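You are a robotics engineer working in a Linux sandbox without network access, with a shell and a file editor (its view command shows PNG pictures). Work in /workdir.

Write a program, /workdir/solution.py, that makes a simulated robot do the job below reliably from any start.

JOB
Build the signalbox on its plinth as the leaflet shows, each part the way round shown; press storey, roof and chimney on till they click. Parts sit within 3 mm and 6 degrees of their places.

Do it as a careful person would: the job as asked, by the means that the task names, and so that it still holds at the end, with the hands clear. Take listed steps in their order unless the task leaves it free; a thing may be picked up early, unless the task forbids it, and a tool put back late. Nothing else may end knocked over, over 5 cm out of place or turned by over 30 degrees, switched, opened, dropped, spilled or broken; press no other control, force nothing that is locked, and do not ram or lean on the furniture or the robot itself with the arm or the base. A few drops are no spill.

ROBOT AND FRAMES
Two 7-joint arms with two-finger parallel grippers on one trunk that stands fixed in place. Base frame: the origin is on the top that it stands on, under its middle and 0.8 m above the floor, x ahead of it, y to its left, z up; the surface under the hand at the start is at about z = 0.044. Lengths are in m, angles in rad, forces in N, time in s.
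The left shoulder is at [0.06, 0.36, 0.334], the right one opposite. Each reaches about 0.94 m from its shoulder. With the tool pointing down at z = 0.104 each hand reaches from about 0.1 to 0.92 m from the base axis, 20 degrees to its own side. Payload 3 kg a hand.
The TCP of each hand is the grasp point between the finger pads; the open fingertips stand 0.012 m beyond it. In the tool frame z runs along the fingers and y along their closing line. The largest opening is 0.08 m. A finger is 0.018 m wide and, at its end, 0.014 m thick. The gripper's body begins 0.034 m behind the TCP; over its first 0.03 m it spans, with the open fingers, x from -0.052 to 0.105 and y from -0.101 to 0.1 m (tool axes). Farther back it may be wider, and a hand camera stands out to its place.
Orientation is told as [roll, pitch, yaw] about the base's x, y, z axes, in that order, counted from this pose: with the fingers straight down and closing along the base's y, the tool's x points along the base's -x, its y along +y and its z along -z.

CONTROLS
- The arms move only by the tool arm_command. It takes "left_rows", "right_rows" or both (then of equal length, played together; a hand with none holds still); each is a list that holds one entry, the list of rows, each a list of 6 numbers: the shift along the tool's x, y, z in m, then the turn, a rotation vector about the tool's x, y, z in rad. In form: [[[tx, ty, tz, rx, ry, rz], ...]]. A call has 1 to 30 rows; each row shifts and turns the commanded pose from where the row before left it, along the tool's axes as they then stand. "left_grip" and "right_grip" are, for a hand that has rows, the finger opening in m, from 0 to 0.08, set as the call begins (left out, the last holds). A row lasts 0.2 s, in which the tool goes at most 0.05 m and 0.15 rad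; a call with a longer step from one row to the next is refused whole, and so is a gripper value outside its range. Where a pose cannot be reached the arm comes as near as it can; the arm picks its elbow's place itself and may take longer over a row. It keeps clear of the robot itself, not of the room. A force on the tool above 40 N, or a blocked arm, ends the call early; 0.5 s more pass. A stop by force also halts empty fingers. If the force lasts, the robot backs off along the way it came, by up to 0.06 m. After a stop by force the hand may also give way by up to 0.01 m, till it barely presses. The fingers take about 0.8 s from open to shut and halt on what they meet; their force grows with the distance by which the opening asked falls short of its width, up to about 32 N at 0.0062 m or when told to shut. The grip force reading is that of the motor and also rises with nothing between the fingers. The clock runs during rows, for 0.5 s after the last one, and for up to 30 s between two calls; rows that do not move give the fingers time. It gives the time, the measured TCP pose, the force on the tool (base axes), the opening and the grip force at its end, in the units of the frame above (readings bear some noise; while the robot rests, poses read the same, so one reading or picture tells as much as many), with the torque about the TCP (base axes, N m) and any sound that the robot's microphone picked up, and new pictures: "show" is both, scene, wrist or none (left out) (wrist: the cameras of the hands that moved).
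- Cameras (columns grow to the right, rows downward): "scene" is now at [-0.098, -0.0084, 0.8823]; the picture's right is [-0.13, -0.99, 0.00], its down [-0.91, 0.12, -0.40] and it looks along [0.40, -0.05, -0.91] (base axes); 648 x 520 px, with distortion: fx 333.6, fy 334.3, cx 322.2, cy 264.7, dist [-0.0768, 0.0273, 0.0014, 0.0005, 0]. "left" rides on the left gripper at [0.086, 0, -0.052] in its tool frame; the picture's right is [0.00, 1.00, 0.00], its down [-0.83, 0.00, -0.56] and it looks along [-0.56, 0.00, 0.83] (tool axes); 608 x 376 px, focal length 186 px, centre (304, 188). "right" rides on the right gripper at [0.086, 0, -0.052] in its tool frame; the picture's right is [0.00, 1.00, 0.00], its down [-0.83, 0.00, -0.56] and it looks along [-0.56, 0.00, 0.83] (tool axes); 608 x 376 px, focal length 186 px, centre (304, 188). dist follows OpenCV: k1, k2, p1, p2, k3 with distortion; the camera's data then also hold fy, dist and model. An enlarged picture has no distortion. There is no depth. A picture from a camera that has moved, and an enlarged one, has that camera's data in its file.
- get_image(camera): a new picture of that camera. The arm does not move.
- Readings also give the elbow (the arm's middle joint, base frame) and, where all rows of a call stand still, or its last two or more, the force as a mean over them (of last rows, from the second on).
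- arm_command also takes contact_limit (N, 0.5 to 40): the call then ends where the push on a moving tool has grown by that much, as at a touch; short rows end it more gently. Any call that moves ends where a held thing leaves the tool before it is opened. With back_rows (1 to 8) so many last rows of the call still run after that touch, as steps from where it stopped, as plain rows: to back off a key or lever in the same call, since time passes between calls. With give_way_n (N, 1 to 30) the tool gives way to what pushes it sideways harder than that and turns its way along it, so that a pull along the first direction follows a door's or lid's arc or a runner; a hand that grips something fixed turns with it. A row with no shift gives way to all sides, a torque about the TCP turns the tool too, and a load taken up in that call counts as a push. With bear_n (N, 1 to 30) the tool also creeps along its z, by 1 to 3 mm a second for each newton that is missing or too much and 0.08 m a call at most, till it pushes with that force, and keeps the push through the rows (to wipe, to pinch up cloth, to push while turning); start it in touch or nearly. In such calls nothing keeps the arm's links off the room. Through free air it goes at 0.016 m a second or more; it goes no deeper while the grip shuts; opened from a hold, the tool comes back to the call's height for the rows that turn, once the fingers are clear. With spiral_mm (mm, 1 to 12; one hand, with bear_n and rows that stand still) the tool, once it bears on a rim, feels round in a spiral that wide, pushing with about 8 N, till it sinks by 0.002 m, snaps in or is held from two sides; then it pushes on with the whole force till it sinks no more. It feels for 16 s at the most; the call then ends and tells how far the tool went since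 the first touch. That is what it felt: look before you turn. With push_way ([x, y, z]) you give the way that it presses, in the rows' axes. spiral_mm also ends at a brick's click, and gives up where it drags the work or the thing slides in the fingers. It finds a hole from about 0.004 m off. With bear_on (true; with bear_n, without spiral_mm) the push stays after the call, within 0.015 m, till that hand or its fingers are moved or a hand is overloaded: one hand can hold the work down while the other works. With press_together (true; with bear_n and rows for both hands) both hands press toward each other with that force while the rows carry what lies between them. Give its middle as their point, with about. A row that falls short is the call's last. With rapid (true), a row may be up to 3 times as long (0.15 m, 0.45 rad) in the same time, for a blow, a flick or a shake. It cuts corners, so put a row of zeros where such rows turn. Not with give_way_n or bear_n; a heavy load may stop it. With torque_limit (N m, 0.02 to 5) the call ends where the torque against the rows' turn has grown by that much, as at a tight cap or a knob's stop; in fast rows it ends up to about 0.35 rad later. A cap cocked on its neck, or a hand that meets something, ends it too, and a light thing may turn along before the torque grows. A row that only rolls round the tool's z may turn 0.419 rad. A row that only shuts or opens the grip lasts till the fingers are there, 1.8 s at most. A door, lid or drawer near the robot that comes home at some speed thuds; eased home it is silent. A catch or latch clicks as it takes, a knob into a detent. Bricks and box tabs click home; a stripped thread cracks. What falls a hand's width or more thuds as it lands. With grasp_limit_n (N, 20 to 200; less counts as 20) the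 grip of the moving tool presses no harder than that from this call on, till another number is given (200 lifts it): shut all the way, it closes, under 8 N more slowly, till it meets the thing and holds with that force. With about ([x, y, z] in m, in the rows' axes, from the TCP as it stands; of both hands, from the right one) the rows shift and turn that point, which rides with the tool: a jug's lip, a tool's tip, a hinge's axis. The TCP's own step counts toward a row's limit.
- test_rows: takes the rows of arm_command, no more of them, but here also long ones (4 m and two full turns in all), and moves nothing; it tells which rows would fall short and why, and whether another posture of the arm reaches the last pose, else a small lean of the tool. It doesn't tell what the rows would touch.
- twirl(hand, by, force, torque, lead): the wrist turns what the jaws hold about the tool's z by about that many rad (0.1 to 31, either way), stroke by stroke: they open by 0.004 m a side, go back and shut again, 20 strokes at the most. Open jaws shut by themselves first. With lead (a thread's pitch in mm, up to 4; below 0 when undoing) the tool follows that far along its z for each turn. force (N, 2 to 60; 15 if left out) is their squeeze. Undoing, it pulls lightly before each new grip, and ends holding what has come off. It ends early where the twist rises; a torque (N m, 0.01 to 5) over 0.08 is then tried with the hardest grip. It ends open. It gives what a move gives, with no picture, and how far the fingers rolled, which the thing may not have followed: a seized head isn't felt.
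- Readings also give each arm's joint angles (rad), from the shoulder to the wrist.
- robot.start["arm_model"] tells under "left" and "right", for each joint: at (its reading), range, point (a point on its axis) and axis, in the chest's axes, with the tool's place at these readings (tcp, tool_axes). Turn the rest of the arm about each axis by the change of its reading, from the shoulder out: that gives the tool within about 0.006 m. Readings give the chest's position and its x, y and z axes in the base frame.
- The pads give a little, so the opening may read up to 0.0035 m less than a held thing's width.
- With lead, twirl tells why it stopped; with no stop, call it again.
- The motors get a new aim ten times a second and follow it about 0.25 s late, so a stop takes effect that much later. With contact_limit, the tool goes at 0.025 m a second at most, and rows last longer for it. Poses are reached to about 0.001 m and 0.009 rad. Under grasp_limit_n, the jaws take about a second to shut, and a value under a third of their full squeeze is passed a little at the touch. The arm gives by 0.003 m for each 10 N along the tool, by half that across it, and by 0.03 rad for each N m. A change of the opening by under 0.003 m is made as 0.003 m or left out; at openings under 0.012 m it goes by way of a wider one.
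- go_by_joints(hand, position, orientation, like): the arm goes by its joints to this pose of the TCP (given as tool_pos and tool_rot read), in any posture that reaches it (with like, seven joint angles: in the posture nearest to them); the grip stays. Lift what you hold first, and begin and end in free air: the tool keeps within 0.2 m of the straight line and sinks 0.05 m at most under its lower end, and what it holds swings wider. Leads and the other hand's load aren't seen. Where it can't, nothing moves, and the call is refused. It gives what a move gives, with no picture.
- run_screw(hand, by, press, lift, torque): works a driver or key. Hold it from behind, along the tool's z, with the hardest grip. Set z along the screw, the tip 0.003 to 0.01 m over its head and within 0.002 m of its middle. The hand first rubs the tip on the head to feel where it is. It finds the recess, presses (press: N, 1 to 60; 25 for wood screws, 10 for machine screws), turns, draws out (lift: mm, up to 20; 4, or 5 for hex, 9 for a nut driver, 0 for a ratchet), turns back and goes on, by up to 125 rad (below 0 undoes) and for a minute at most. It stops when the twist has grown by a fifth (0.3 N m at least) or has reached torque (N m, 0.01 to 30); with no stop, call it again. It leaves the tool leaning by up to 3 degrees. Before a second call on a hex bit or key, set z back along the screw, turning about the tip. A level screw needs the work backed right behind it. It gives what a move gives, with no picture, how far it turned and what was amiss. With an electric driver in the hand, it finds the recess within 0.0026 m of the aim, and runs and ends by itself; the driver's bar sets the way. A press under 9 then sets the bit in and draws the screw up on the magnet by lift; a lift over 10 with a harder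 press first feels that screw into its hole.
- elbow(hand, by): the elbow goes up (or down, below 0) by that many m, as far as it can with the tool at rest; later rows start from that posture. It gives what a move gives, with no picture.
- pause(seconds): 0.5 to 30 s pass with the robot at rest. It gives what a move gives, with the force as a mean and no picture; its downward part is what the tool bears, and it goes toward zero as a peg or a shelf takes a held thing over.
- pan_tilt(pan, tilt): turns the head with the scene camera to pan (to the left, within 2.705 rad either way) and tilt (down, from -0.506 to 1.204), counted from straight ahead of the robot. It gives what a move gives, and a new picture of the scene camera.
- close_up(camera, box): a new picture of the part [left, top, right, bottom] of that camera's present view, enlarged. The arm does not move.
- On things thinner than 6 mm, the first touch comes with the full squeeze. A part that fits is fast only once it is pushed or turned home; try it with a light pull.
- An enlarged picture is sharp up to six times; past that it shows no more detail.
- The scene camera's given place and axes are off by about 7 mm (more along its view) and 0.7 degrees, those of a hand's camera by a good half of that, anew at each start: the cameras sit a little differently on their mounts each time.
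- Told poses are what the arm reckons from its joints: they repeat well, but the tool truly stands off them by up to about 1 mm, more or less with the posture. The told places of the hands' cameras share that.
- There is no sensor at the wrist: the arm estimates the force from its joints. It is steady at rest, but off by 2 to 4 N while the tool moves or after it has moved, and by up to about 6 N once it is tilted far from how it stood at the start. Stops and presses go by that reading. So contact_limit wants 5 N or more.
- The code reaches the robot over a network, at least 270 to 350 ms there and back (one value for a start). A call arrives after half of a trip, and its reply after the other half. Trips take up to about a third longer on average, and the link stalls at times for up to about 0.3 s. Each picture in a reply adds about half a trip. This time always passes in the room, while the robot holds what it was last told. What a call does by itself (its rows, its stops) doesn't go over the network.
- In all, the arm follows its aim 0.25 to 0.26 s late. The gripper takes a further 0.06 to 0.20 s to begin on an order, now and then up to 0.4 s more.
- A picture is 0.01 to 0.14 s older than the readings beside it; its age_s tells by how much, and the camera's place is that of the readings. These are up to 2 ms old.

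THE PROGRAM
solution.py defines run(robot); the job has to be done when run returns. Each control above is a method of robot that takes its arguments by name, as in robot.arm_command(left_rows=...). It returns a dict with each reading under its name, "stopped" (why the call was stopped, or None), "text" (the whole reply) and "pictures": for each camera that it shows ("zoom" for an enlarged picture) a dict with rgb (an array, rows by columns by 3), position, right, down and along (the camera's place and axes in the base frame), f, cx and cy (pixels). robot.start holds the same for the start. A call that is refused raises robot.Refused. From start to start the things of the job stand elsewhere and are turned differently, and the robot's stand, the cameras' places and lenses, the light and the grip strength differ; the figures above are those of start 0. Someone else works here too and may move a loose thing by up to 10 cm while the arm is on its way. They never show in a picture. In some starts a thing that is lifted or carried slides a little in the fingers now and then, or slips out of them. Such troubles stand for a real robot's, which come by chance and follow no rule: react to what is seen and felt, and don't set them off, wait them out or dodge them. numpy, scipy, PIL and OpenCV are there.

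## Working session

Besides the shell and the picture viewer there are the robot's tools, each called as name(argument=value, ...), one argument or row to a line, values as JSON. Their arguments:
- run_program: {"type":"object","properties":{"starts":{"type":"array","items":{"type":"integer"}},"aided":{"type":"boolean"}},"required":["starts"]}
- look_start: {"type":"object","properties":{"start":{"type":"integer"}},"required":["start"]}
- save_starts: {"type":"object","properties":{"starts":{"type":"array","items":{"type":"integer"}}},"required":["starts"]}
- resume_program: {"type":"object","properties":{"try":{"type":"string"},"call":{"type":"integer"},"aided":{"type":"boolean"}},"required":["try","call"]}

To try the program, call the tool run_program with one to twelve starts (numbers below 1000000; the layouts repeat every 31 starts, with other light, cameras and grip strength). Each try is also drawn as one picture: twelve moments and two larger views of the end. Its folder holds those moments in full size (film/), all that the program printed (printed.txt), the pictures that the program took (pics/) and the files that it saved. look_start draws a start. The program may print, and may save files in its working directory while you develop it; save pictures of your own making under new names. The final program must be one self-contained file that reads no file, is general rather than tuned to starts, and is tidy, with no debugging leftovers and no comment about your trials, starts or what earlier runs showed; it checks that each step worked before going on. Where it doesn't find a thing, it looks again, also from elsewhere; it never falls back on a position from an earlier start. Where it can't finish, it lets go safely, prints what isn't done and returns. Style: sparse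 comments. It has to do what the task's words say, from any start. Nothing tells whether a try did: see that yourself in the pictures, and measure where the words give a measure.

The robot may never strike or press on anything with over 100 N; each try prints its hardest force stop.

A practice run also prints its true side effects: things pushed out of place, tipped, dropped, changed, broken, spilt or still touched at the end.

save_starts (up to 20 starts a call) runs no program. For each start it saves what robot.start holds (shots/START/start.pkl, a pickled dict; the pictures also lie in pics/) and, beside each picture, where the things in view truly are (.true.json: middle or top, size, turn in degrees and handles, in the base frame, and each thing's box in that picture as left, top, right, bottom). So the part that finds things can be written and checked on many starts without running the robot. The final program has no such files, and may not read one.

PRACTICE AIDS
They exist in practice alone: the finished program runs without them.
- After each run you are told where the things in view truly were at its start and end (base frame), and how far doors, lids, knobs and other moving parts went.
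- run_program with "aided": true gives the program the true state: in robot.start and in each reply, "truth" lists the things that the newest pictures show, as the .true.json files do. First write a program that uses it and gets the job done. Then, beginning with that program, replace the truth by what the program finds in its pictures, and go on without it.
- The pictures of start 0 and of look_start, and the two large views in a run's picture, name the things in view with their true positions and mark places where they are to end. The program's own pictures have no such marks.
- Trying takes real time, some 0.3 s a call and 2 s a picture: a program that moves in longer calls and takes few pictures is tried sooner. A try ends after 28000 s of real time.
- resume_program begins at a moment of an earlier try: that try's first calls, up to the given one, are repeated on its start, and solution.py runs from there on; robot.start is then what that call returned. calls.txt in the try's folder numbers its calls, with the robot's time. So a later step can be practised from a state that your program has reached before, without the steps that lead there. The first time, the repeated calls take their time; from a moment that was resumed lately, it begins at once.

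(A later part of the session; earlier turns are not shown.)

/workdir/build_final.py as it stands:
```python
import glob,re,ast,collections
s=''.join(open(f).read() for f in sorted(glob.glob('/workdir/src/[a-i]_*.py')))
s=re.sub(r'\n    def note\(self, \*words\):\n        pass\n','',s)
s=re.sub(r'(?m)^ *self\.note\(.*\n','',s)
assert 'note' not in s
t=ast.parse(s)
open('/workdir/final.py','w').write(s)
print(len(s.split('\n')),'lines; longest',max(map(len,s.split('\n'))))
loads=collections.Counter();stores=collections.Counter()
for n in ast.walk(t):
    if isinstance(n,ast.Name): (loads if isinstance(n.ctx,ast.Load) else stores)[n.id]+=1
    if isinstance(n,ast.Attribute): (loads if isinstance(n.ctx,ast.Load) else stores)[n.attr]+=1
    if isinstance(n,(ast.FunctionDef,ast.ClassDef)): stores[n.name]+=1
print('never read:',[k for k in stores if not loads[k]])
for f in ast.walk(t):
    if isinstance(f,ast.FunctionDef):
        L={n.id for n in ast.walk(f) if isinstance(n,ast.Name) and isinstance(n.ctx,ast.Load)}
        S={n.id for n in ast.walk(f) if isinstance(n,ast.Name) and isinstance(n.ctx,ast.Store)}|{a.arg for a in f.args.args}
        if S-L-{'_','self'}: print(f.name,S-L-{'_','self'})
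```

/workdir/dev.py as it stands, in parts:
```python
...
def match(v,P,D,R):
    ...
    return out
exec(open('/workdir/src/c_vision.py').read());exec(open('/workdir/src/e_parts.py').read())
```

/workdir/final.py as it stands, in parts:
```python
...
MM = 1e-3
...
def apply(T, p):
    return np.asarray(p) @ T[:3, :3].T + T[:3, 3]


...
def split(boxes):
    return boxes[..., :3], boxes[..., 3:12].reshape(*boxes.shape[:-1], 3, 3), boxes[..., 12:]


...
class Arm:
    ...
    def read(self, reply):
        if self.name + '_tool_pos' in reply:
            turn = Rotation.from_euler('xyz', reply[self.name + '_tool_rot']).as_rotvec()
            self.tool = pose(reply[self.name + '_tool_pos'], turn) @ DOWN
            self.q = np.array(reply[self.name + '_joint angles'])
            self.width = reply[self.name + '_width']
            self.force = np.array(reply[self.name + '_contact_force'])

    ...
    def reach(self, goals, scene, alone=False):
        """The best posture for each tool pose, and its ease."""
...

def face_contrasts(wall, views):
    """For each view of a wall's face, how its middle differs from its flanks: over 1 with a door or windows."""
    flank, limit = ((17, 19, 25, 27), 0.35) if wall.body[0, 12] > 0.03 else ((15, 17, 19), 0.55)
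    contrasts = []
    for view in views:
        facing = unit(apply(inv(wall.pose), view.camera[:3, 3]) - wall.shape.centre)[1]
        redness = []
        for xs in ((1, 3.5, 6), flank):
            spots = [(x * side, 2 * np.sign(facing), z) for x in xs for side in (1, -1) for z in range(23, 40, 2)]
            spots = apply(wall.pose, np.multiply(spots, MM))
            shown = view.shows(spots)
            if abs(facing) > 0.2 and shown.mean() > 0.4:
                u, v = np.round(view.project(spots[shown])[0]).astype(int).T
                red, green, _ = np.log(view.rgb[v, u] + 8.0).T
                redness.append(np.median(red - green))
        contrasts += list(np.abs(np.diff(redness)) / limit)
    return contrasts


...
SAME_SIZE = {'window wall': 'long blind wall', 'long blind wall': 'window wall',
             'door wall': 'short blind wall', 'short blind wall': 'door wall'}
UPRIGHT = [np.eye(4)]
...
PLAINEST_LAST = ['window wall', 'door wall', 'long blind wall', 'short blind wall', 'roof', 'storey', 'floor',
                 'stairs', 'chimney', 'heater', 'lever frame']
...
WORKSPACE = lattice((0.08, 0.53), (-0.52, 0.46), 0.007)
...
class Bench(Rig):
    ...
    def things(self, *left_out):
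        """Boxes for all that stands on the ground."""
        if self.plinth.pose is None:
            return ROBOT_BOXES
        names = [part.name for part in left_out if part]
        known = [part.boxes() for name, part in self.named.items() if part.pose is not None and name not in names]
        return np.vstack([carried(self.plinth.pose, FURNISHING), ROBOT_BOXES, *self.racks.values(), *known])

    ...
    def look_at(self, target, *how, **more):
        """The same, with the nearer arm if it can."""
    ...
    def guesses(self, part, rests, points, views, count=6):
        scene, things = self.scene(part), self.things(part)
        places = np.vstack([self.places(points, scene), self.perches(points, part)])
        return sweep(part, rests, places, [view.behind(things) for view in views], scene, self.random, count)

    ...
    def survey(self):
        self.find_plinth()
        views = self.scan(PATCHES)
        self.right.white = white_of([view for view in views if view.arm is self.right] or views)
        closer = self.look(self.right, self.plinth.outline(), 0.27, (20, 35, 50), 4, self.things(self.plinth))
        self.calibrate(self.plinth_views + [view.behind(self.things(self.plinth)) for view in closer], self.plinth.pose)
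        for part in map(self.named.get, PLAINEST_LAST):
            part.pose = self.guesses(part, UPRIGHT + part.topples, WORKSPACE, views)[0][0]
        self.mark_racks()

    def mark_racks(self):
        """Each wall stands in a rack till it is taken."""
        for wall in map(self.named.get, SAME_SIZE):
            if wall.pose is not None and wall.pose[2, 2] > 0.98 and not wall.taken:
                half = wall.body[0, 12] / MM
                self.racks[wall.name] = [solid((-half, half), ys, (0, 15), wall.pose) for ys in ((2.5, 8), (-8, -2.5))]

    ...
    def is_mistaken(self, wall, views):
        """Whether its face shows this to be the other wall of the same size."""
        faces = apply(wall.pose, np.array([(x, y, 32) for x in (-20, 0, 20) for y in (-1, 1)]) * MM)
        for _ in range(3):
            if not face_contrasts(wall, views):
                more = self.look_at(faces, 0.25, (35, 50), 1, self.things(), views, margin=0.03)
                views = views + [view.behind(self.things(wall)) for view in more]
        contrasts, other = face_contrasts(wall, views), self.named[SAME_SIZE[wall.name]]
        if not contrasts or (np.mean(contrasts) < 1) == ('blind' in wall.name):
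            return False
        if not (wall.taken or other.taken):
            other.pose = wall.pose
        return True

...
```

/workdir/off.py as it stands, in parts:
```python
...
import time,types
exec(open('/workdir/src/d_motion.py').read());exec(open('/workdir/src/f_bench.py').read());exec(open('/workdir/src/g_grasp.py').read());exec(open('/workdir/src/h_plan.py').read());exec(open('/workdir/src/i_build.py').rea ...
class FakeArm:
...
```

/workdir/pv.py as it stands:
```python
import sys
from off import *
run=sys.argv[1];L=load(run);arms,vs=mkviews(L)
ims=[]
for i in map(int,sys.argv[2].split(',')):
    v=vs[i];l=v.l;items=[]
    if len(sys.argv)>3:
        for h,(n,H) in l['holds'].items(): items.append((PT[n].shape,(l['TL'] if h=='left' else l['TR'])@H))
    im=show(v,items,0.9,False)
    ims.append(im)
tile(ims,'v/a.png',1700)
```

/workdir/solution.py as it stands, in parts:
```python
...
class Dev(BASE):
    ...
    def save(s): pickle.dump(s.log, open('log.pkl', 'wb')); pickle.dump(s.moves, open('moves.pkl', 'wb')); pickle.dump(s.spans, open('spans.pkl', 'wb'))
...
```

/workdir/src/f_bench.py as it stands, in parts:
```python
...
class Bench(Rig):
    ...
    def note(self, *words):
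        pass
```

View /workdir/runs/041_start358/film.png

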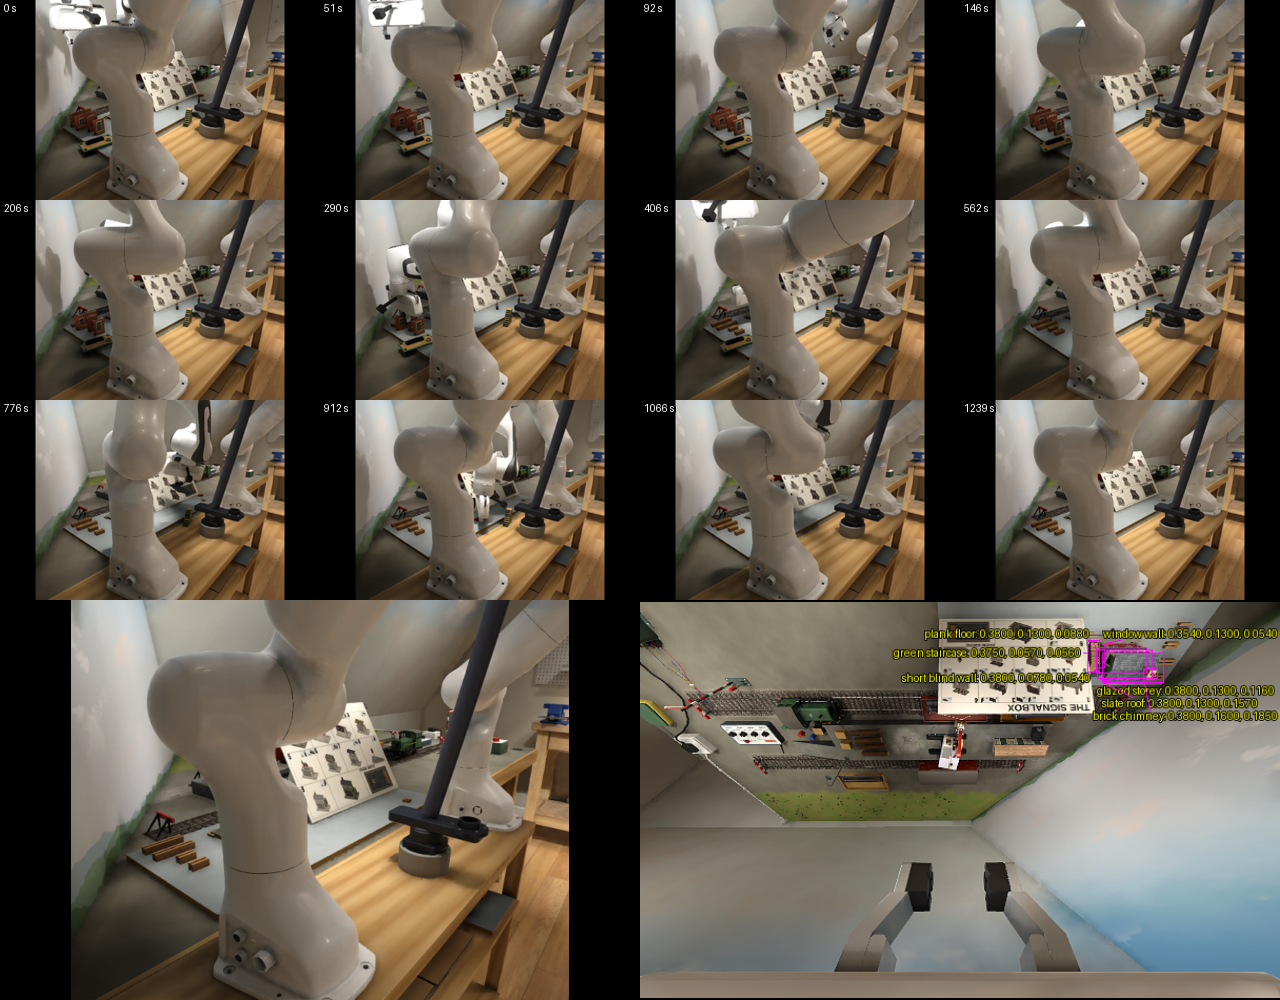

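```bash
cd /workdir && sed -n 1,32p runs/041_start378/notes.txt | cut -c1-200; python3 pv.py 041_start378 7,8,9,10,21,22,23
```

```text
[20 41s p7] calibrate [429.5 130.   23.9] [  0.    0.  -89.9] [0.88 0.92 0.85 0.9 ] [0.99 0.93 0.93 0.94]
[56 114s p21] calibrate [429.4 130.   24. ] [  0.    0.  -89.9] [0.89 0.92 0.85 0.9  0.9  0.87 0.85 0.9 ] [0.99 0.93 0.93 0.94 0.97 0.98 0.93 0.99]
[56 114s p21] survey window wall [496.4 294.6  18.6] [-13.    7.6  88.8]
[56 114s p21] survey door wall [505.5 321.9  20.8] [-13.9  13.   84.7]
[56 114s p21] survey long blind wall [446.8 306.5  16.1] [ 5.5  3.4 89.5]
[56 114s p21] survey short blind wall [408.  310.5  13.5] [-0.2  0.4 89.6]
[56 114s p21] survey roof [263.2  19.4  13.4] [   0.3   -1.7 -113.6]
[56 114s p21] survey storey [180.3 232.5  10.7] [-1.7 -8.3 17.2]
[56 114s p21] survey floor [279.  350.5  15.5] [  1.    3.7 -23.4]
[56 114s p21] survey stairs [ 220.6 -383.2   13.8] [  -1.    -2.9 -169. ]
[56 114s p21] survey chimney [ 312.9 -248.7   21.4] [ 87.3  -0.9 -24.7]
[56 114s p21] survey heater [ 257.2 -260.3   14.2] [-1.   0.8 17.4]
[56 114s p21] survey lever frame [ 169.4 -119.5    1.8] [-0.3  1.9  4.9]
[56 114s p21] ===== long blind wall
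[65 147s p23] examine long blind wall 0.83 [0.97 0.99] [0.36 0.31]
[67 152s p24] contrasts long blind wall [2.22] 3
[73 164s p27] search long blind wall [[0.5  0.31 0.05]
 [0.46 0.3  0.06]] [0.34 0.24] [496.  311.7  15.4] [ 1.5 -2.1 90.6]
[77 174s p29] examine long blind wall 0.94 [0.98 0.99] [0.48 0.42]
[77 174s p29] contrasts long blind wall [0.08] 2
[77 174s p29] found long blind wall [497.8 309.8  13.8] [  0.2   0.2 -90.1] [0.15 0.22]
[78 174s p30] review window wall 0.91
[78 174s p30] review floor 0.5
[78 174s p30] grasp left 0.75 way 0 merit 0.77 onward 0.99 seat [-17.9   0.   54.4] [ 0. -6.  0.]
[78 174s p30] grasp left 0.75 way 0 merit 0.77 onward 0.99 seat [-17.9   0.   54.4] [  0.   6. 180.]
[81 182s p31] before grasp 0.93 168 [-0.46 -0.21  0.51 -0.24  0.02  0.23]
[83 186s p31] gripped 3.6 4.0 [-0.4 -1.4  0.4]
[85 190s p31] deliver seat 0.85 [-0. 26.  0.] [  0.   0. 180.]
[89 197s p32] steady left 0.85 842 [-0.06 -0.2   0.32  0.12  0.01 -0.03]
[90 197s p33] steady right 0.84 693 [ 0.15  0.27  0.17  0.22 -0.17 -0.1 ]
[90 197s p33] gauge 0.92 468 [ 0.01  0.94 -0.27 -0.04 -0.01 -0.05] [0.96 0.9  0.9  0.9 ]
[92 200s p34] steady left 0.83 845 [ 0.02 -0.25  0.28  0.15  0.   -0.03]
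```

View /workdir/v/a.png

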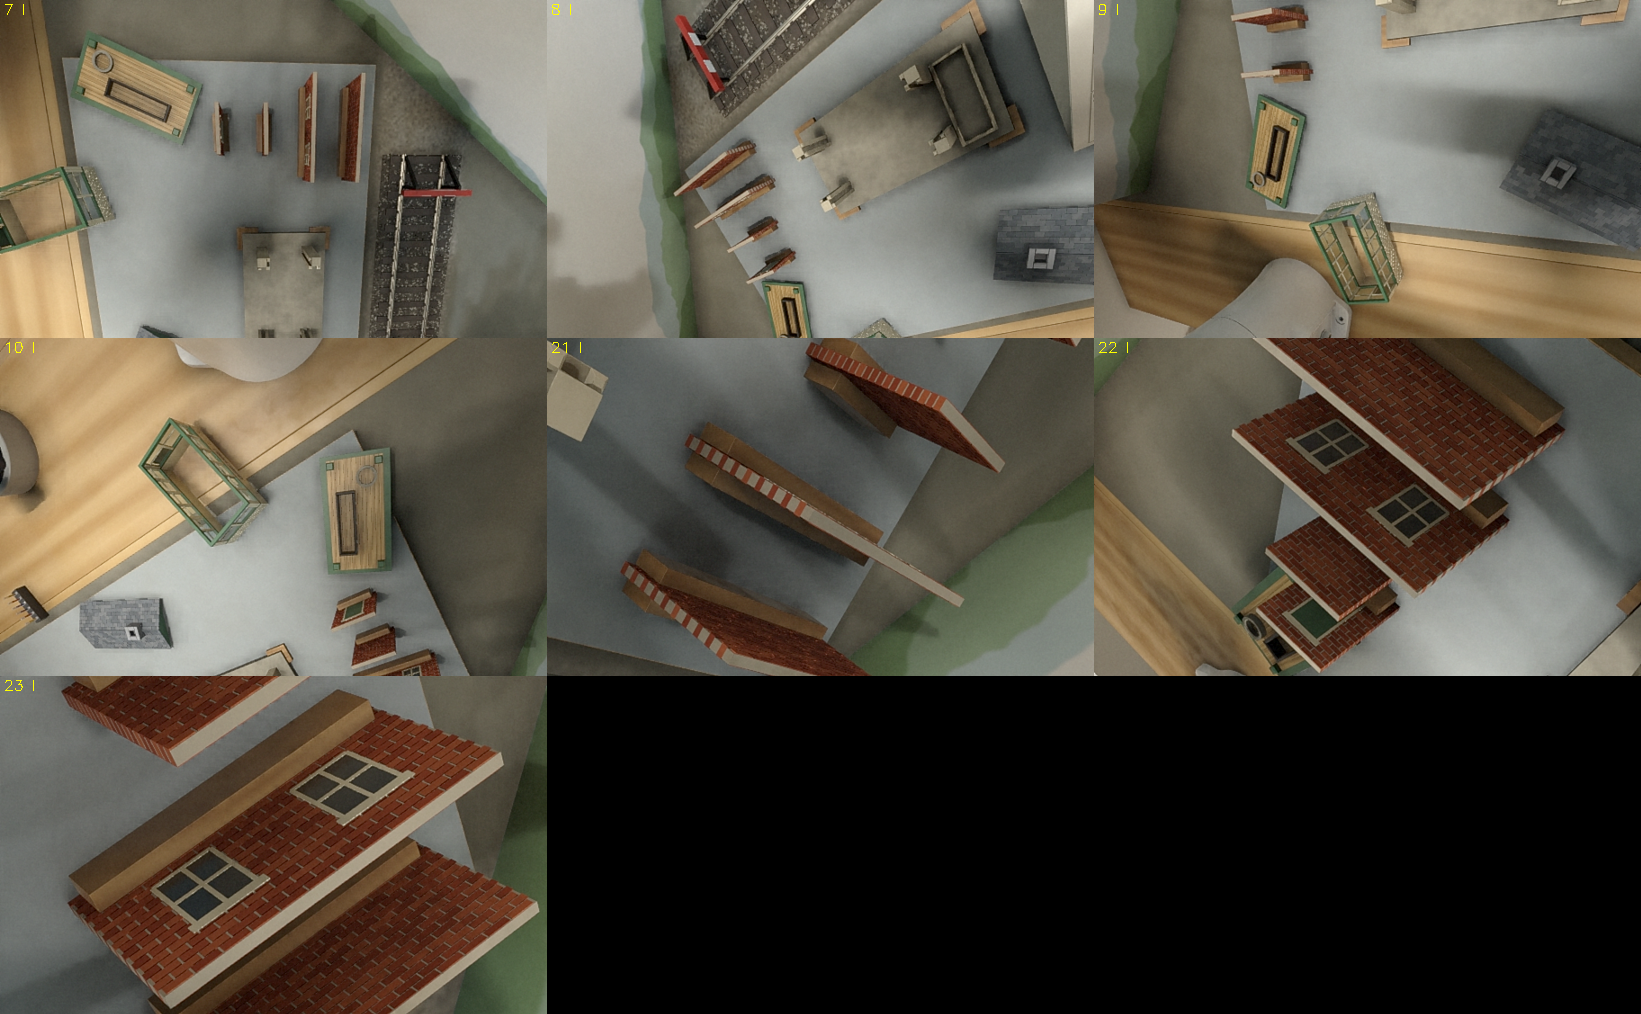

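```bash
cd /workdir && cat > t58.py <<'E'
import glob,re,numpy as np,os
n=0;bad=0;others=0
for r in sorted(glob.glob('runs/0[34]*')):
    if not os.path.exists(r+'/notes.txt'): continue
    S={};F={}
    for l in open(r+'/notes.txt'):
        m=re.match(r'\[.*?\] (survey|found) (.*?) \[(.*?)\]',l)
        if m: (S if m.group(1)=='survey' else F).setdefault(m.group(2),np.array(m.group(3).split(),float))
    if len(S)<11: continue
    n+=1
    d={k:round(np.linalg.norm(S[k]-F[k])) for k in S if k in F and np.linalg.norm(S[k]-F[k])>(12 if 'wall' in k else 45)}
    if d: print(r,d);bad+=any('wall' in k for k in d)
print(n,bad)
E
python3 t58.py
```

```text
runs/030_start228 {'door wall': 135}
runs/030_start234 {'storey': 96}
runs/030_start242 {'short blind wall': 60}
runs/033_start263 {'door wall': 133}
runs/035_start316 {'door wall': 136}
runs/040_start358 {'short blind wall': 131}
runs/041_start373 {'roof': 94}
runs/041_start378 {'window wall': 46, 'door wall': 143, 'long blind wall': 51}
42 6
```

```bash
cd /workdir && cp final.py final_v2.py && python3 - <<'E'
def sub(f,a,b):
    s=open(f).read();assert s.count(a)==1,(f,a,s.count(a));open(f,'w').write(s.replace(a,b))
f='src/f_bench.py'
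sub(f,'''        for part in map(self.named.get, PLAINEST_LAST):
            part.pose = self.guesses(part, UPRIGHT + part.topples, WORKSPACE, views)[0][0]
            self.note('survey', part)
        self.mark_racks()
''','''        parts = [self.named[name] for name in PLAINEST_LAST]
        self.make_out(parts, views)
        walls = [part for part in parts if part.name in SAME_SIZE]
        faces = np.vstack([face_points(wall) for wall in walls])
        self.make_out(walls, views + self.look_at(faces, 0.33, (30, 42), 2, self.things(), margin=0.08))
        self.mark_racks()

    def make_out(self, parts, views):
        for part in parts:
            part.pose = None
        for part in parts:
            part.pose = self.guesses(part, UPRIGHT + part.topples, WORKSPACE, views)[0][0]
            self.note('survey', part)
''')
sub(f,'''        faces = apply(wall.pose, np.array([(x, y, 32) for x in (-20, 0, 20) for y in (-1, 1)]) * MM)
''','')
sub(f,'self.look_at(faces, 0.25, (35, 50), 1,','self.look_at(face_points(wall), 0.25, (35, 50), 1,')
sub('src/e_parts.py','''def face_contrasts(''','''def face_points(wall):
    """Points just under the wall's faces, which a look along the wall does not reach."""
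    return apply(wall.pose, np.array([(x, y, 32) for x in (-20, 0, 20) for y in (-1, 1)]) * MM)


def face_contrasts(''')
E
cat build_dev.sh; cat body.py
sh build_dev.sh && cat >> solution.py <<'E'
def run(robot):
    d = Dev(robot)
    d.survey(); d.save()
    print('survey only', d.t)
E
```

```text
cd /workdir; (cat src/[a-h]_*.py; sed '/^def run(robot)/,$d' src/i_build.py; echo "BASE = Builder"; cat devtail.py body.py) > solution.py; python3 -c "import ast;ast.parse(open('solution.py').read())"
def run(robot):
    import resource
    d = Dev(robot)
    try:
        d.build()
    except Trouble as e:
        print('GAVE UP', e)
    except Exception:
        print(traceback.format_exc()[-500:])
    finally:
        try: d.withdraw()
        finally: print('%.0fs cpu %.0f mem %d fitted' % (d.t, time.process_time(), resource.getrusage(0).ru_maxrss / 1e3), sum(p.fitted for p in d.parts)); d.save()
```

run_program(
  starts=[228,242,263,316,358,378],
  aided=true,
)

```text
start 228: the program ran to its end; ended at 138 s after 57 calls; force stops 0; side effects: none; picture: runs/042_start228/film.png
truly, at the start (base frame, m): long blind wall middle [0.497, 0.26, 0.044], turned -90.0 degrees; short blind wall middle [0.407, 0.26, 0.044], turned -90.0 degrees; door wall middle [0.362, 0.26, 0.044], turned -90.0 degrees; window wall middle [0.452, 0.26, 0.044], turned -90.0 degrees; plank floor middle [0.252, 0.334, 0.022], turned 68.0 degrees; lever frame middle [0.306, -0.232, 0.034], turned 104.0 degrees; black model heater middle [0.257, -0.31, 0.036], turned -90.0 degrees; green staircase middle [0.162, -0.086, 0.032], turned -73.0 degrees; glazed storey middle [0.301, 0.11, 0.042], turned -113.0 degrees; slate roof middle [0.267, -0.093, 0.031],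 turned -105.0 degrees; brick chimney middle [0.291, -0.323, 0.022], turned -163.0 degrees; tied bundle of pipes middle [0.577, -0.116, 0.072], turned -90.0 degrees; pipe with the small wire loop middle [0.613, -0.105, 0.071], turned -90.0 degrees; yellow wagon middle [0.594, -0.122, 0.04], turned -90.0 degrees; model yard hut middle [0.691, -0.086, 0.075], turned -90.0 degrees; yellow wagon fourth wheelset middle [0.594, -0.009, 0.024], turned to -0.0 degrees (shut 0.0, open 360.0)
truly, at the end (base frame, m): long blind wall middle [0.497, 0.26, 0.044], turned -90.0 degrees; short blind wall middle [0.407, 0.26, 0.044], turned -90.0 degrees; door wall middle [0.362, 0.26, 0.044], turned -90.0 degrees; window wall middle [0.452, 0.26, 0.044], turned -90.0 degrees; plank floor middle [0.252, 0.334, 0.022], turned 68.0 degrees; lever frame middle [0.306, -0.232, 0.034], turned 104.0 degrees; black model heater middle [0.257, -0.31, 0.036], turned -90.0 degrees; green staircase middle [0.162, -0.086, 0.032], turned -73.0 degrees; glazed storey middle [0.301, 0.11, 0.042], turned -113.0 degrees; slate roof middle [0.267, -0.093, 0.031], turned -105.0 degrees; brick chimney middle [0.291, -0.323, 0.022], turned -163.0 degrees; stone plinth middle [0.429, 0.068, 0.049], turned -90.0 degrees; yellow wagon fourth wheelset middle [0.594, -0.009, 0.024], turned to -0.0 degrees (shut 0.0, open 360.0); pipe with the small wire loop middle [0.613, -0.105, 0.071], turned -90.0 degrees; tied bundle of pipes middle [0.577, -0.116, 0.072], turned -90.0 degrees; model yard hut middle [0.691, -0.086, 0.075], turned -90.0 degrees
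truly, parts that move: yellow wagon fourth wheelset turns from 0 (shut) to 360 (open) degrees: -0 at the start, -0 to -0 on the way, -0 at the end; bucket link turns from 0 (shut) to 80 (open) degrees: 0 at the start, 0 to 0 on the way, 0 at the end; servo push rod turns from 0 (shut) to 80 (open) degrees: 0 at the start, 0 to 0 on the way, 0 at the end; bucket rocker turns from 0 (shut) to 80 (open) degrees: -0 at the start, -0 to -0 on the way, -0 at the end; digger stick turns from 0 (shut) to 28 (open) degrees: -0 at the start, -0 to -0 on the way, -0 at the end; yellow wagon third wheelset turns from 0 (shut) to 360 (open) degrees: -0 at the start, -0 to -0 on the way, -0 at the end
survey only 137.5

start 242: the program ran to its end; ended at 137 s after 58 calls; force stops 0; side effects: none; picture: runs/042_start242/film.png
truly, at the start (base frame, m): long blind wall middle [0.497, 0.26, 0.044], turned -90.0 degrees; short blind wall middle [0.407, 0.26, 0.044], turned -90.0 degrees; door wall middle [0.362, 0.26, 0.044], turned -90.0 degrees; window wall middle [0.452, 0.26, 0.044], turned -90.0 degrees; plank floor middle [0.288, 0.339, 0.021], turned -107.0 degrees; lever frame middle [0.182, -0.313, 0.02], turned 92.0 degrees; black model heater middle [0.256, -0.455, 0.036], turned -52.0 degrees; green staircase middle [0.181, -0.22, 0.032], turned 163.0 degrees; glazed storey middle [0.209, 0.08, 0.042], turned -179.0 degrees; slate roof middle [0.242, -0.069, 0.031], turned 148.0 degrees; brick chimney middle [0.29, -0.292, 0.022], turned 79.0 degrees; stick push rod middle [0.655, -0.417, 0.261], turned to 0.0 degrees (shut 0.0, open 80.0); digger stick middle [0.629, -0.412, 0.229], turned to -0.0 degrees (shut 0.0, open 28.0); stick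 servo horn middle [0.661, -0.42, 0.237], turned to -0.0 degrees (shut 0.0, open 80.0); bucket rocker middle [0.603, -0.405, 0.184], turned to -0.0 degrees (shut 0.0, open 80.0); servo push rod middle [0.612, -0.422, 0.214], turned to 0.0 degrees (shut 0.0, open 80.0)
truly, at the end (base frame, m): long blind wall middle [0.497, 0.26, 0.044], turned -90.0 degrees; short blind wall middle [0.407, 0.26, 0.044], turned -90.0 degrees; door wall middle [0.362, 0.26, 0.044], turned -90.0 degrees; window wall middle [0.452, 0.26, 0.044], turned -90.0 degrees; plank floor middle [0.288, 0.339, 0.021], turned -107.0 degrees; lever frame middle [0.182, -0.313, 0.02], turned 92.0 degrees; black model heater middle [0.256, -0.455, 0.036], turned -52.0 degrees; green staircase middle [0.181, -0.22, 0.032], turned 163.0 degrees; glazed storey middle [0.209, 0.08, 0.042], turned -179.0 degrees; slate roof middle [0.242, -0.069, 0.031], turned 148.0 degrees; brick chimney middle [0.29, -0.292, 0.022], turned 79.0 degrees; stone plinth middle [0.429, 0.068, 0.049], turned -90.0 degrees; signalbox kit board middle [0.367, -0.07, 0.015], turned -90.0 degrees; yellow wagon fourth wheelset middle [0.594, -0.009, 0.024], turned to -0.0 degrees (shut 0.0, open 360.0); tied bundle of pipes middle [0.577, -0.116, 0.072], turned -90.0 degrees; pipe with the small wire loop middle [0.613, -0.105, 0.071], turned -90.0 degrees
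truly, parts that move: stick push rod turns from 0 (shut) to 80 (open) degrees: 0 at the start, 0 to 0 on the way, 0 at the end; digger stick turns from 0 (shut) to 28 (open) degrees: -0 at the start, -0 to -0 on the way, -0 at the end; stick servo horn turns from 0 (shut) to 80 (open) degrees: -0 at the start, -0 to -0 on the way, -0 at the end; bucket rocker turns from 0 (shut) to 80 (open) degrees: -0 at the start, -0 to -0 on the way, -0 at the end; servo push rod turns from 0 (shut) to 80 (open) degrees: 0 at the start, 0 to 0 on the way, 0 at the end; yellow wagon fourth wheelset turns from 0 (shut) to 360 (open) degrees: -0 at the start, -0 to -0 on the way, -0 at the end; bucket link turns from 0 (shut) to 80 (open) degrees: 0 at the start, 0 to 0 on the way, 0 at the end; yellow wagon third wheelset turns from 0 (shut) to 360 (open) degrees: -0 at the start, -0 to -0 on the way, -0 at the end
survey only 135.9

start 263: the program ran to its end; ended at 137 s after 57 calls; force stops 0; side effects: none; picture: runs/042_start263/film.png
truly, at the start (base frame, m): long blind wall middle [0.497, 0.26, 0.044], turned -90.0 degrees; short blind wall middle [0.407, 0.26, 0.044], turned -90.0 degrees; door wall middle [0.362, 0.26, 0.044], turned -90.0 degrees; window wall middle [0.452, 0.26, 0.044], turned -90.0 degrees; plank floor middle [0.256, 0.289, 0.023], turned 25.0 degrees; lever frame middle [0.171, -0.189, 0.006], turned -63.0 degrees; black model heater middle [0.279, -0.459, 0.036], turned 18.0 degrees; green staircase middle [0.184, -0.302, 0.032], turned -179.0 degrees; glazed storey middle [0.163, 0.106, 0.036], turned 24.0 degrees; slate roof middle [0.232, -0.058, 0.031], turned 124.0 degrees; brick chimney middle [0.258, -0.389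, 0.022], turned 22.0 degrees; digger stick middle [0.629, -0.412, 0.229], turned to -0.0 degrees (shut 0.0, open 28.0); stick push rod middle [0.655, -0.417, 0.261], turned to 0.0 degrees (shut 0.0, open 80.0); stick servo horn middle [0.661, -0.42, 0.237], turned to -0.0 degrees (shut 0.0, open 80.0); bucket rocker middle [0.603, -0.405, 0.184], turned to -0.0 degrees (shut 0.0, open 80.0); servo push rod middle [0.612, -0.422, 0.214], turned to 0.0 degrees (shut 0.0, open 80.0)
truly, at the end (base frame, m): long blind wall middle [0.497, 0.26, 0.044], turned -90.0 degrees; short blind wall middle [0.407, 0.26, 0.044], turned -90.0 degrees; door wall middle [0.362, 0.26, 0.044], turned -90.0 degrees; window wall middle [0.452, 0.26, 0.044], turned -90.0 degrees; plank floor middle [0.256, 0.289, 0.023], turned 25.0 degrees; lever frame middle [0.171, -0.189, 0.006], turned -63.0 degrees; black model heater middle [0.279, -0.459, 0.036], turned 18.0 degrees; green staircase middle [0.184, -0.302, 0.032], turned -179.0 degrees; glazed storey middle [0.163, 0.106, 0.036], turned 24.0 degrees; slate roof middle [0.232, -0.058, 0.031], turned 124.0 degrees; brick chimney middle [0.258, -0.389, 0.022], turned 22.0 degrees; stone plinth middle [0.429, 0.068, 0.049], turned -90.0 degrees; signalbox kit board middle [0.367, -0.07, 0.015], turned -90.0 degrees; yellow wagon fourth wheelset middle [0.594, -0.009, 0.024], turned to -0.0 degrees (shut 0.0, open 360.0); tied bundle of pipes middle [0.577, -0.116, 0.072], turned -90.0 degrees; pipe with the small wire loop middle [0.613, -0.105, 0.071], turned -90.0 degrees
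truly, parts that move: digger stick turns from 0 (shut) to 28 (open) degrees: -0 at the start, -0 to -0 on the way, -0 at the end; stick push rod turns from 0 (shut) to 80 (open) degrees: 0 at the start, 0 to 0 on the way, 0 at the end; stick servo horn turns from 0 (shut) to 80 (open) degrees: -0 at the start, -0 to -0 on the way, -0 at the end; bucket rocker turns from 0 (shut) to 80 (open) degrees: -0 at the start, -0 to -0 on the way, -0 at the end; servo push rod turns from 0 (shut) to 80 (open) degrees: 0 at the start, 0 to 0 on the way, 0 at the end; yellow wagon fourth wheelset turns from 0 (shut) to 360 (open) degrees: -0 at the start, -0 to -0 on the way, -0 at the end; yellow wagon third wheelset turns from 0 (shut) to 360 (open) degrees: -0 at the start, -0 to -0 on the way, -0 at the end; bucket link turns from 0 (shut) to 80 (open) degrees: 0 at the start, 0 to 0 on the way, 0 at the end
survey only 136.7

start 316: the program ran to its end; ended at 141 s after 64 calls; force stops 0; side effects: none; picture: runs/042_start316/film.png
truly, at the start (base frame, m): long blind wall middle [0.497, 0.31, 0.044], turned -90.0 degrees; short blind wall middle [0.407, 0.31, 0.044], turned -90.0 degrees; door wall middle [0.362, 0.31, 0.044], turned -90.0 degrees; window wall middle [0.452, 0.31, 0.044], turned -90.0 degrees; plank floor middle [0.279, 0.35, 0.023], turned -23.0 degrees; lever frame middle [0.169, -0.12, 0.02], turned -174.0 degrees; black model heater middle [0.257, -0.26, 0.036], turned -90.0 degrees; green staircase middle [0.222, -0.384, 0.046], turned -168.0 degrees; glazed storey middle [0.176, 0.232, 0.037], turned -163.0 degrees; slate roof middle [0.263, 0.02, 0.031], turned -113.0 degrees; brick chimney middle [0.305, -0.267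, 0.022], turned 66.0 degrees; tied bundle of pipes middle [0.577, -0.066, 0.072], turned -90.0 degrees; pipe with the small wire loop middle [0.613, -0.055, 0.071], turned -90.0 degrees; yellow wagon middle [0.594, -0.072, 0.04], turned -90.0 degrees; model yard hut middle [0.691, -0.036, 0.075], turned -90.0 degrees; leaflet middle [0.44, -0.207, 0.147], turned -90.0 degrees
truly, at the end (base frame, m): long blind wall middle [0.497, 0.31, 0.044], turned -90.0 degrees; short blind wall middle [0.407, 0.31, 0.044], turned -90.0 degrees; door wall middle [0.362, 0.31, 0.044], turned -90.0 degrees; window wall middle [0.452, 0.31, 0.044], turned -90.0 degrees; plank floor middle [0.279, 0.35, 0.023], turned -23.0 degrees; lever frame middle [0.169, -0.12, 0.02], turned -174.0 degrees; black model heater middle [0.257, -0.26, 0.036], turned -90.0 degrees; green staircase middle [0.222, -0.384, 0.046], turned -168.0 degrees; glazed storey middle [0.176, 0.232, 0.037], turned -163.0 degrees; slate roof middle [0.263, 0.02, 0.031], turned -113.0 degrees; brick chimney middle [0.305, -0.267, 0.022], turned 66.0 degrees; stone plinth middle [0.429, 0.118, 0.049], turned -90.0 degrees; signalbox kit board middle [0.367, -0.02, 0.015], turned -90.0 degrees; yellow wagon fourth wheelset middle [0.594, 0.041, 0.024], turned to -0.0 degrees (shut 0.0, open 360.0); tied bundle of pipes middle [0.577, -0.066, 0.072], turned -90.0 degrees; pipe with the small wire loop middle [0.613, -0.055, 0.071], turned -90.0 degrees
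truly, parts that move: yellow wagon fourth wheelset turns from 0 (shut) to 360 (open) degrees: -0 at the start, -0 to -0 on the way, -0 at the end; yellow wagon third wheelset turns from 0 (shut) to 360 (open) degrees: -0 at the start, -0 to -0 on the way, -0 at the end; bucket link turns from 0 (shut) to 80 (open) degrees: 0 at the start, 0 to 0 on the way, 0 at the end; bucket rocker turns from 0 (shut) to 80 (open) degrees: -0 at the start, -0 to -0 on the way, -0 at the end; stick push rod turns from 0 (shut) to 80 (open) degrees: 0 at the start, 0 to 0 on the way, 0 at the end; servo push rod turns from 0 (shut) to 80 (open) degrees: 0 at the start, 0 to 0 on the way, 0 at the end; digger stick turns from 0 (shut) to 28 (open) degrees: -0 at the start, -0 to -0 on the way, -0 at the end; servo horn turns from 0 (shut) to 80 (open) degrees: -0 at the start, -0 to -0 on the way, -0 at the end
survey only 140.8

start 358: the program ran to its end; ended at 149 s after 63 calls; force stops 0; side effects: none; picture: runs/042_start358/film.png
truly, at the start (base frame, m): long blind wall middle [0.447, 0.31, 0.044], turned -90.0 degrees; short blind wall middle [0.357, 0.31, 0.044], turned -90.0 degrees; door wall middle [0.312, 0.31, 0.044], turned -90.0 degrees; window wall middle [0.402, 0.31, 0.044], turned -90.0 degrees; plank floor middle [0.248, 0.36, 0.023], turned 79.0 degrees; lever frame middle [0.253, -0.116, 0.034], turned 128.0 degrees; black model heater middle [0.207, -0.26, 0.036], turned -90.0 degrees; green staircase middle [0.122, -0.011, 0.032], turned -163.0 degrees; glazed storey middle [0.26, 0.169, 0.042], turned -5.0 degrees; slate roof middle [0.115, -0.162, 0.021], turned 81.0 degrees; brick chimney middle [0.262, -0.386, 0.022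], turned 54.0 degrees; model goods shed middle [0.705, -0.101, 0.085], turned -90.0 degrees; digger stick middle [0.578, -0.362, 0.229], turned to -0.0 degrees (shut 0.0, open 28.0); model yard hut middle [0.641, -0.036, 0.075], turned -90.0 degrees; pipe with the small wire loop middle [0.563, -0.055, 0.071], turned -90.0 degrees; tied bundle of pipes middle [0.527, -0.067, 0.072], turned -90.0 degrees
truly, at the end (base frame, m): long blind wall middle [0.447, 0.31, 0.044], turned -90.0 degrees; short blind wall middle [0.357, 0.31, 0.044], turned -90.0 degrees; door wall middle [0.312, 0.31, 0.044], turned -90.0 degrees; window wall middle [0.402, 0.31, 0.044], turned -90.0 degrees; plank floor middle [0.248, 0.36, 0.023], turned 79.0 degrees; lever frame middle [0.253, -0.116, 0.034], turned 128.0 degrees; black model heater middle [0.207, -0.26, 0.036], turned -90.0 degrees; green staircase middle [0.122, -0.011, 0.032], turned -163.0 degrees; glazed storey middle [0.26, 0.169, 0.042], turned -5.0 degrees; slate roof middle [0.115, -0.162, 0.021], turned 81.0 degrees; brick chimney middle [0.262, -0.386, 0.022], turned 54.0 degrees; stone plinth middle [0.379, 0.118, 0.049], turned -90.0 degrees; signalbox kit board middle [0.317, -0.02, 0.015], turned -90.0 degrees; yellow wagon fourth wheelset middle [0.544, 0.041, 0.024], turned to -0.0 degrees (shut 0.0, open 360.0); tied bundle of pipes middle [0.527, -0.067, 0.072], turned -90.0 degrees; pipe with the small wire loop middle [0.563, -0.055, 0.071], turned -90.0 degrees
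truly, parts that move: digger stick turns from 0 (shut) to 28 (open) degrees: -0 at the start, -0 to -0 on the way, -0 at the end; yellow wagon fourth wheelset turns from 0 (shut) to 360 (open) degrees: -0 at the start, -0 to -0 on the way, -0 at the end; bucket link turns from 0 (shut) to 80 (open) degrees: 0 at the start, 0 to 0 on the way, 0 at the end; servo push rod turns from 0 (shut) to 80 (open) degrees: 0 at the start, 0 to 0 on the way, 0 at the end; bucket rocker turns from 0 (shut) to 80 (open) degrees: -0 at the start, -0 to -0 on the way, -0 at the end; digger coupler turns from 0 (shut) to 22 (open) degrees: -0 at the start, -0 to -0 on the way, -0 at the end
survey only 148.3

start 378: the program ran to its end; ended at 140 s after 64 calls; force stops 0; side effects: none; picture: runs/042_start378/film.png
truly, at the start (base frame, m): long blind wall middle [0.497, 0.31, 0.044], turned -90.0 degrees; short blind wall middle [0.407, 0.31, 0.044], turned -90.0 degrees; door wall middle [0.362, 0.31, 0.044], turned -90.0 degrees; window wall middle [0.452, 0.31, 0.044], turned -90.0 degrees; plank floor middle [0.279, 0.35, 0.023], turned -23.0 degrees; lever frame middle [0.169, -0.12, 0.02], turned -175.0 degrees; black model heater middle [0.257, -0.26, 0.036], turned -90.0 degrees; green staircase middle [0.222, -0.384, 0.046], turned -168.0 degrees; glazed storey middle [0.176, 0.232, 0.037], turned -163.0 degrees; slate roof middle [0.263, 0.02, 0.031], turned -113.0 degrees; brick chimney middle [0.304, -0.267, 0.022], turned 66.0 degrees; pipe with the small wire loop middle [0.613, -0.055, 0.071], turned -90.0 degrees; tied bundle of pipes middle [0.577, -0.067, 0.072], turned -90.0 degrees; model yard hut middle [0.691, -0.036, 0.075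], turned -90.0 degrees; model goods shed middle [0.755, -0.101, 0.085], turned -90.0 degrees; yellow wagon middle [0.594, -0.072, 0.04], turned -90.0 degrees
truly, at the end (base frame, m): long blind wall middle [0.497, 0.31, 0.044], turned -90.0 degrees; short blind wall middle [0.407, 0.31, 0.044], turned -90.0 degrees; door wall middle [0.362, 0.31, 0.044], turned -90.0 degrees; window wall middle [0.452, 0.31, 0.044], turned -90.0 degrees; plank floor middle [0.279, 0.35, 0.023], turned -23.0 degrees; lever frame middle [0.169, -0.12, 0.02], turned -175.0 degrees; black model heater middle [0.257, -0.26, 0.036], turned -90.0 degrees; green staircase middle [0.222, -0.384, 0.046], turned -168.0 degrees; glazed storey middle [0.176, 0.232, 0.037], turned -163.0 degrees; slate roof middle [0.263, 0.02, 0.031], turned -113.0 degrees; brick chimney middle [0.304, -0.267, 0.022], turned 66.0 degrees; stone plinth middle [0.429, 0.118, 0.049], turned -90.0 degrees; yellow wagon fourth wheelset middle [0.594, 0.041, 0.024], turned to -0.0 degrees (shut 0.0, open 360.0); pipe with the small wire loop middle [0.613, -0.055, 0.071], turned -90.0 degrees; tied bundle of pipes middle [0.577, -0.067, 0.072], turned -90.0 degrees; model yard hut middle [0.691, -0.036, 0.075], turned -90.0 degrees
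truly, parts that move: yellow wagon fourth wheelset turns from 0 (shut) to 360 (open) degrees: -0 at the start, -0 to -0 on the way, -0 at the end; bucket link turns from 0 (shut) to 80 (open) degrees: 0 at the start, 0 to 0 on the way, 0 at the end; bucket rocker turns from 0 (shut) to 80 (open) degrees: -0 at the start, -0 to -0 on the way, -0 at the end; servo push rod turns from 0 (shut) to 80 (open) degrees: 0 at the start, 0 to 0 on the way, 0 at the end; digger stick turns from 0 (shut) to 28 (open) degrees: -0 at the start, -0 to -0 on the way, -0 at the end; yellow wagon third wheelset turns from 0 (shut) to 360 (open) degrees: -0 at the start, -0 to -0 on the way, -0 at the end
survey only 139.2
```

```bash
cd /workdir && python3 build_final.py && cp final.py solution.py; for r in runs/042_*; do echo "== $r leant $(grep -c leant $r/raw.txt)"; grep "survey.*wall" $r/notes.txt | sed 's/.*survey \(.*\) wall.*off truth/\1/' | tr '\n' ';'; echo; done; python3 pv.py 042_start378 21,22; cp v/a.png v/b.png; python3 pv.py 042_start358 21,22; python3 -c "
import cv2,numpy as np
cv2.imwrite('v/a.png',np.vstack([cv2.imread('v/b.png'),cv2.imread('v/a.png')]))"
```

```text
2614 lines; longest 120
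never read: ['_']
push {'row'}
== runs/042_start228 leant 0
window [4.  1.1 0.3];door [137.2   9.    3.1];long blind [ 4.5 -2.1  3.5];short blind [3.3 1.  0.1];window [2.8 0.1 0.4];door [ 1.5  0.1 -0.2];long blind [-0.6  1.3  0.7];short blind [ 2.  -0.7  0.4];
== runs/042_start242 leant 0
window [-1.   0.1 -0.4];door [0.3 0.7 0.5];long blind [-2.6  0.4 -0.5];short blind [ 0.6 -0.1  0.3];window [-0.1  0.  -0.1];door [-0.2 -1.   0.8];long blind [-0.7  1.   1.2];short blind [ 0.8 -0.5  0.3];
== runs/042_start263 leant 0
window [ 2.3 -1.6  0.5];door [137.8  24.6   1.3];long blind [-1.1 -0.5  0.1];short blind [ 2.2 -1.4  1.3];window [ 1.2 -0.5 -0.7];door [ 1.  -0.6 -0.6];long blind [ 2.  -0.3  0. ];short blind [ 2.9 -0.8 -1.2];
== runs/042_start316 leant 0
window [ 36.4 -10.7  11.1];door [136.4  32.1  -1.4];long blind [-47.8  -3.1   1. ];short blind [ 0.6  0.3 -1.7];window [ 0.5  0.1 -0.6];door [-0.6 -0.4 -0.1];long blind [-0.2  0.7  1. ];short blind [ 1.6 -0.2 -0.4];
== runs/042_start358 leant 0
window [-0.4 -0.6 -0.1];door [-0.7 -0.6  1.4];long blind [ 0.1 -0.2 -0. ];short blind [-0.4 -2.1  2.8];window [-0.2 -0.3  1.4];door [-0.2 -0.4  0. ];long blind [-2.6 -0.2 -0.3];short blind [ 0.3 -0.5 -0.3];
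== runs/042_start378 leant 0
window [4.2 3.9 5.4];door [128.  -15.6  -0.3];long blind [2.3 6.  0.6];short blind [ 0.3 -0.3  2.9];window [0.5 0.2 0.4];door [ 1.2 -0.4 -1.1];long blind [-1.5 -0.3  1. ];short blind [ 2.4 -0.   1. ];
```

View /workdir/v/a.png

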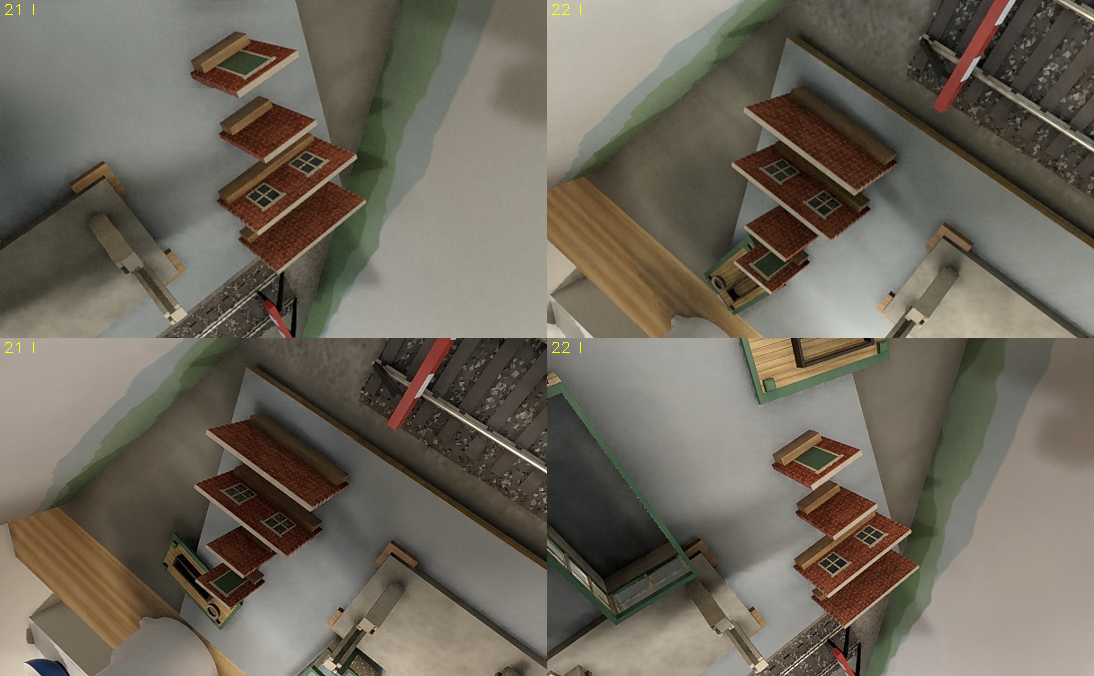

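```bash
cd /workdir && cp -r src src_v11 && cp final.py final_v3.py && cmp final.py solution.py && grep -n -E "note\(|pickle|open\(|truth" solution.py; sed -n '/def survey/,/def settle/p' solution.py
```

```text
    def survey(self):
        self.find_plinth()
        views = self.scan(PATCHES)
        self.right.white = white_of([view for view in views if view.arm is self.right] or views)
        closer = self.look(self.right, self.plinth.outline(), 0.27, (20, 35, 50), 4, self.things(self.plinth))
        self.calibrate(self.plinth_views + [view.behind(self.things(self.plinth)) for view in closer], self.plinth.pose)
        parts = [self.named[name] for name in PLAINEST_LAST]
        self.make_out(parts, views)
        walls = [part for part in parts if part.name in SAME_SIZE]
        faces = np.vstack([face_points(wall) for wall in walls])
        self.make_out(walls, views + self.look_at(faces, 0.33, (30, 42), 2, self.things(), margin=0.08))
        self.mark_racks()

    def make_out(self, parts, views):
        for part in parts:
            part.pose = None
        for part in parts:
            part.pose = self.guesses(part, UPRIGHT + part.topples, WORKSPACE, views)[0][0]

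    def mark_racks(self):
        """Each wall stands in a rack till it is taken."""
        for wall in map(self.named.get, SAME_SIZE):
            if wall.pose is not None and wall.pose[2, 2] > 0.98 and not wall.taken:
                half = wall.body[0, 12] / MM
                self.racks[wall.name] = [solid((-half, half), ys, (0, 15), wall.pose) for ys in ((2.5, 8), (-8, -2.5))]

    def examine(self, part, guess):
        """Look closely where the part may lie, and tell whether it is there."""
        part.pose, things, views = guess, self.things(part), []
        for count in (2, 1):
            views += self.look_at(part, 0.25, (20, 35, 50), count, things, views, margin=0.025)
            if not views:
                break
            shown = [view.behind(things) for view in views]
            found = np.vstack([self.guesses(part, rests, disc(part.middle(), 0.022, 0.005), views, 4)[0]
                               for rests in [UPRIGHT + TOPPLED] + [LEANING] * part.dropped])
            poses = np.vstack([[guess], part.lookalikes(guess), found])
            poses, scores = climb(part.shape, poses, shown, [0.003] * 3 + [0.0015] * 3, self.random, 300)
            seen = max((Sighting(part, T, shown, [0.002] * 3 + [0.001] * 3, self.random)
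                        for T in poses[distinct(part.shape, poses, scores, 4, 0.002)]), key=Sighting.merit)
            if seen.merit() > (0.5 if np.median(seen.shares) > 0.8 else 0.6) and len(views) > 1:
                self.settle(part, seen)
                self.sightings.append(seen)
                reconcile(self.sightings, self.arms)
                part.pose = seen.pose
                if part.name == 'storey':
                    self.orient(part, shown)
                if part.name in SAME_SIZE and self.is_mistaken(part, shown):
                    break
                self.mark_racks()
                return True
            if seen.merit() < 0.48:
                break
        part.pose = None
        return False

    def is_mistaken(self, wall, views):
        """Whether its face shows this to be the other wall of the same size."""
        for _ in range(3):
            if not face_contrasts(wall, views):
                more = self.look_at(face_points(wall), 0.25, (35, 50), 1, self.things(), views, margin=0.03)
                views = views + [view.behind(self.things(wall)) for view in more]
        contrasts, other = face_contrasts(wall, views), self.named[SAME_SIZE[wall.name]]
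        if not contrasts or (np.mean(contrasts) < 1) == ('blind' in wall.name):
            return False
        if not (wall.taken or other.taken):
            other.pose = wall.pose
        return True

    def settle(self, part, seen):
```

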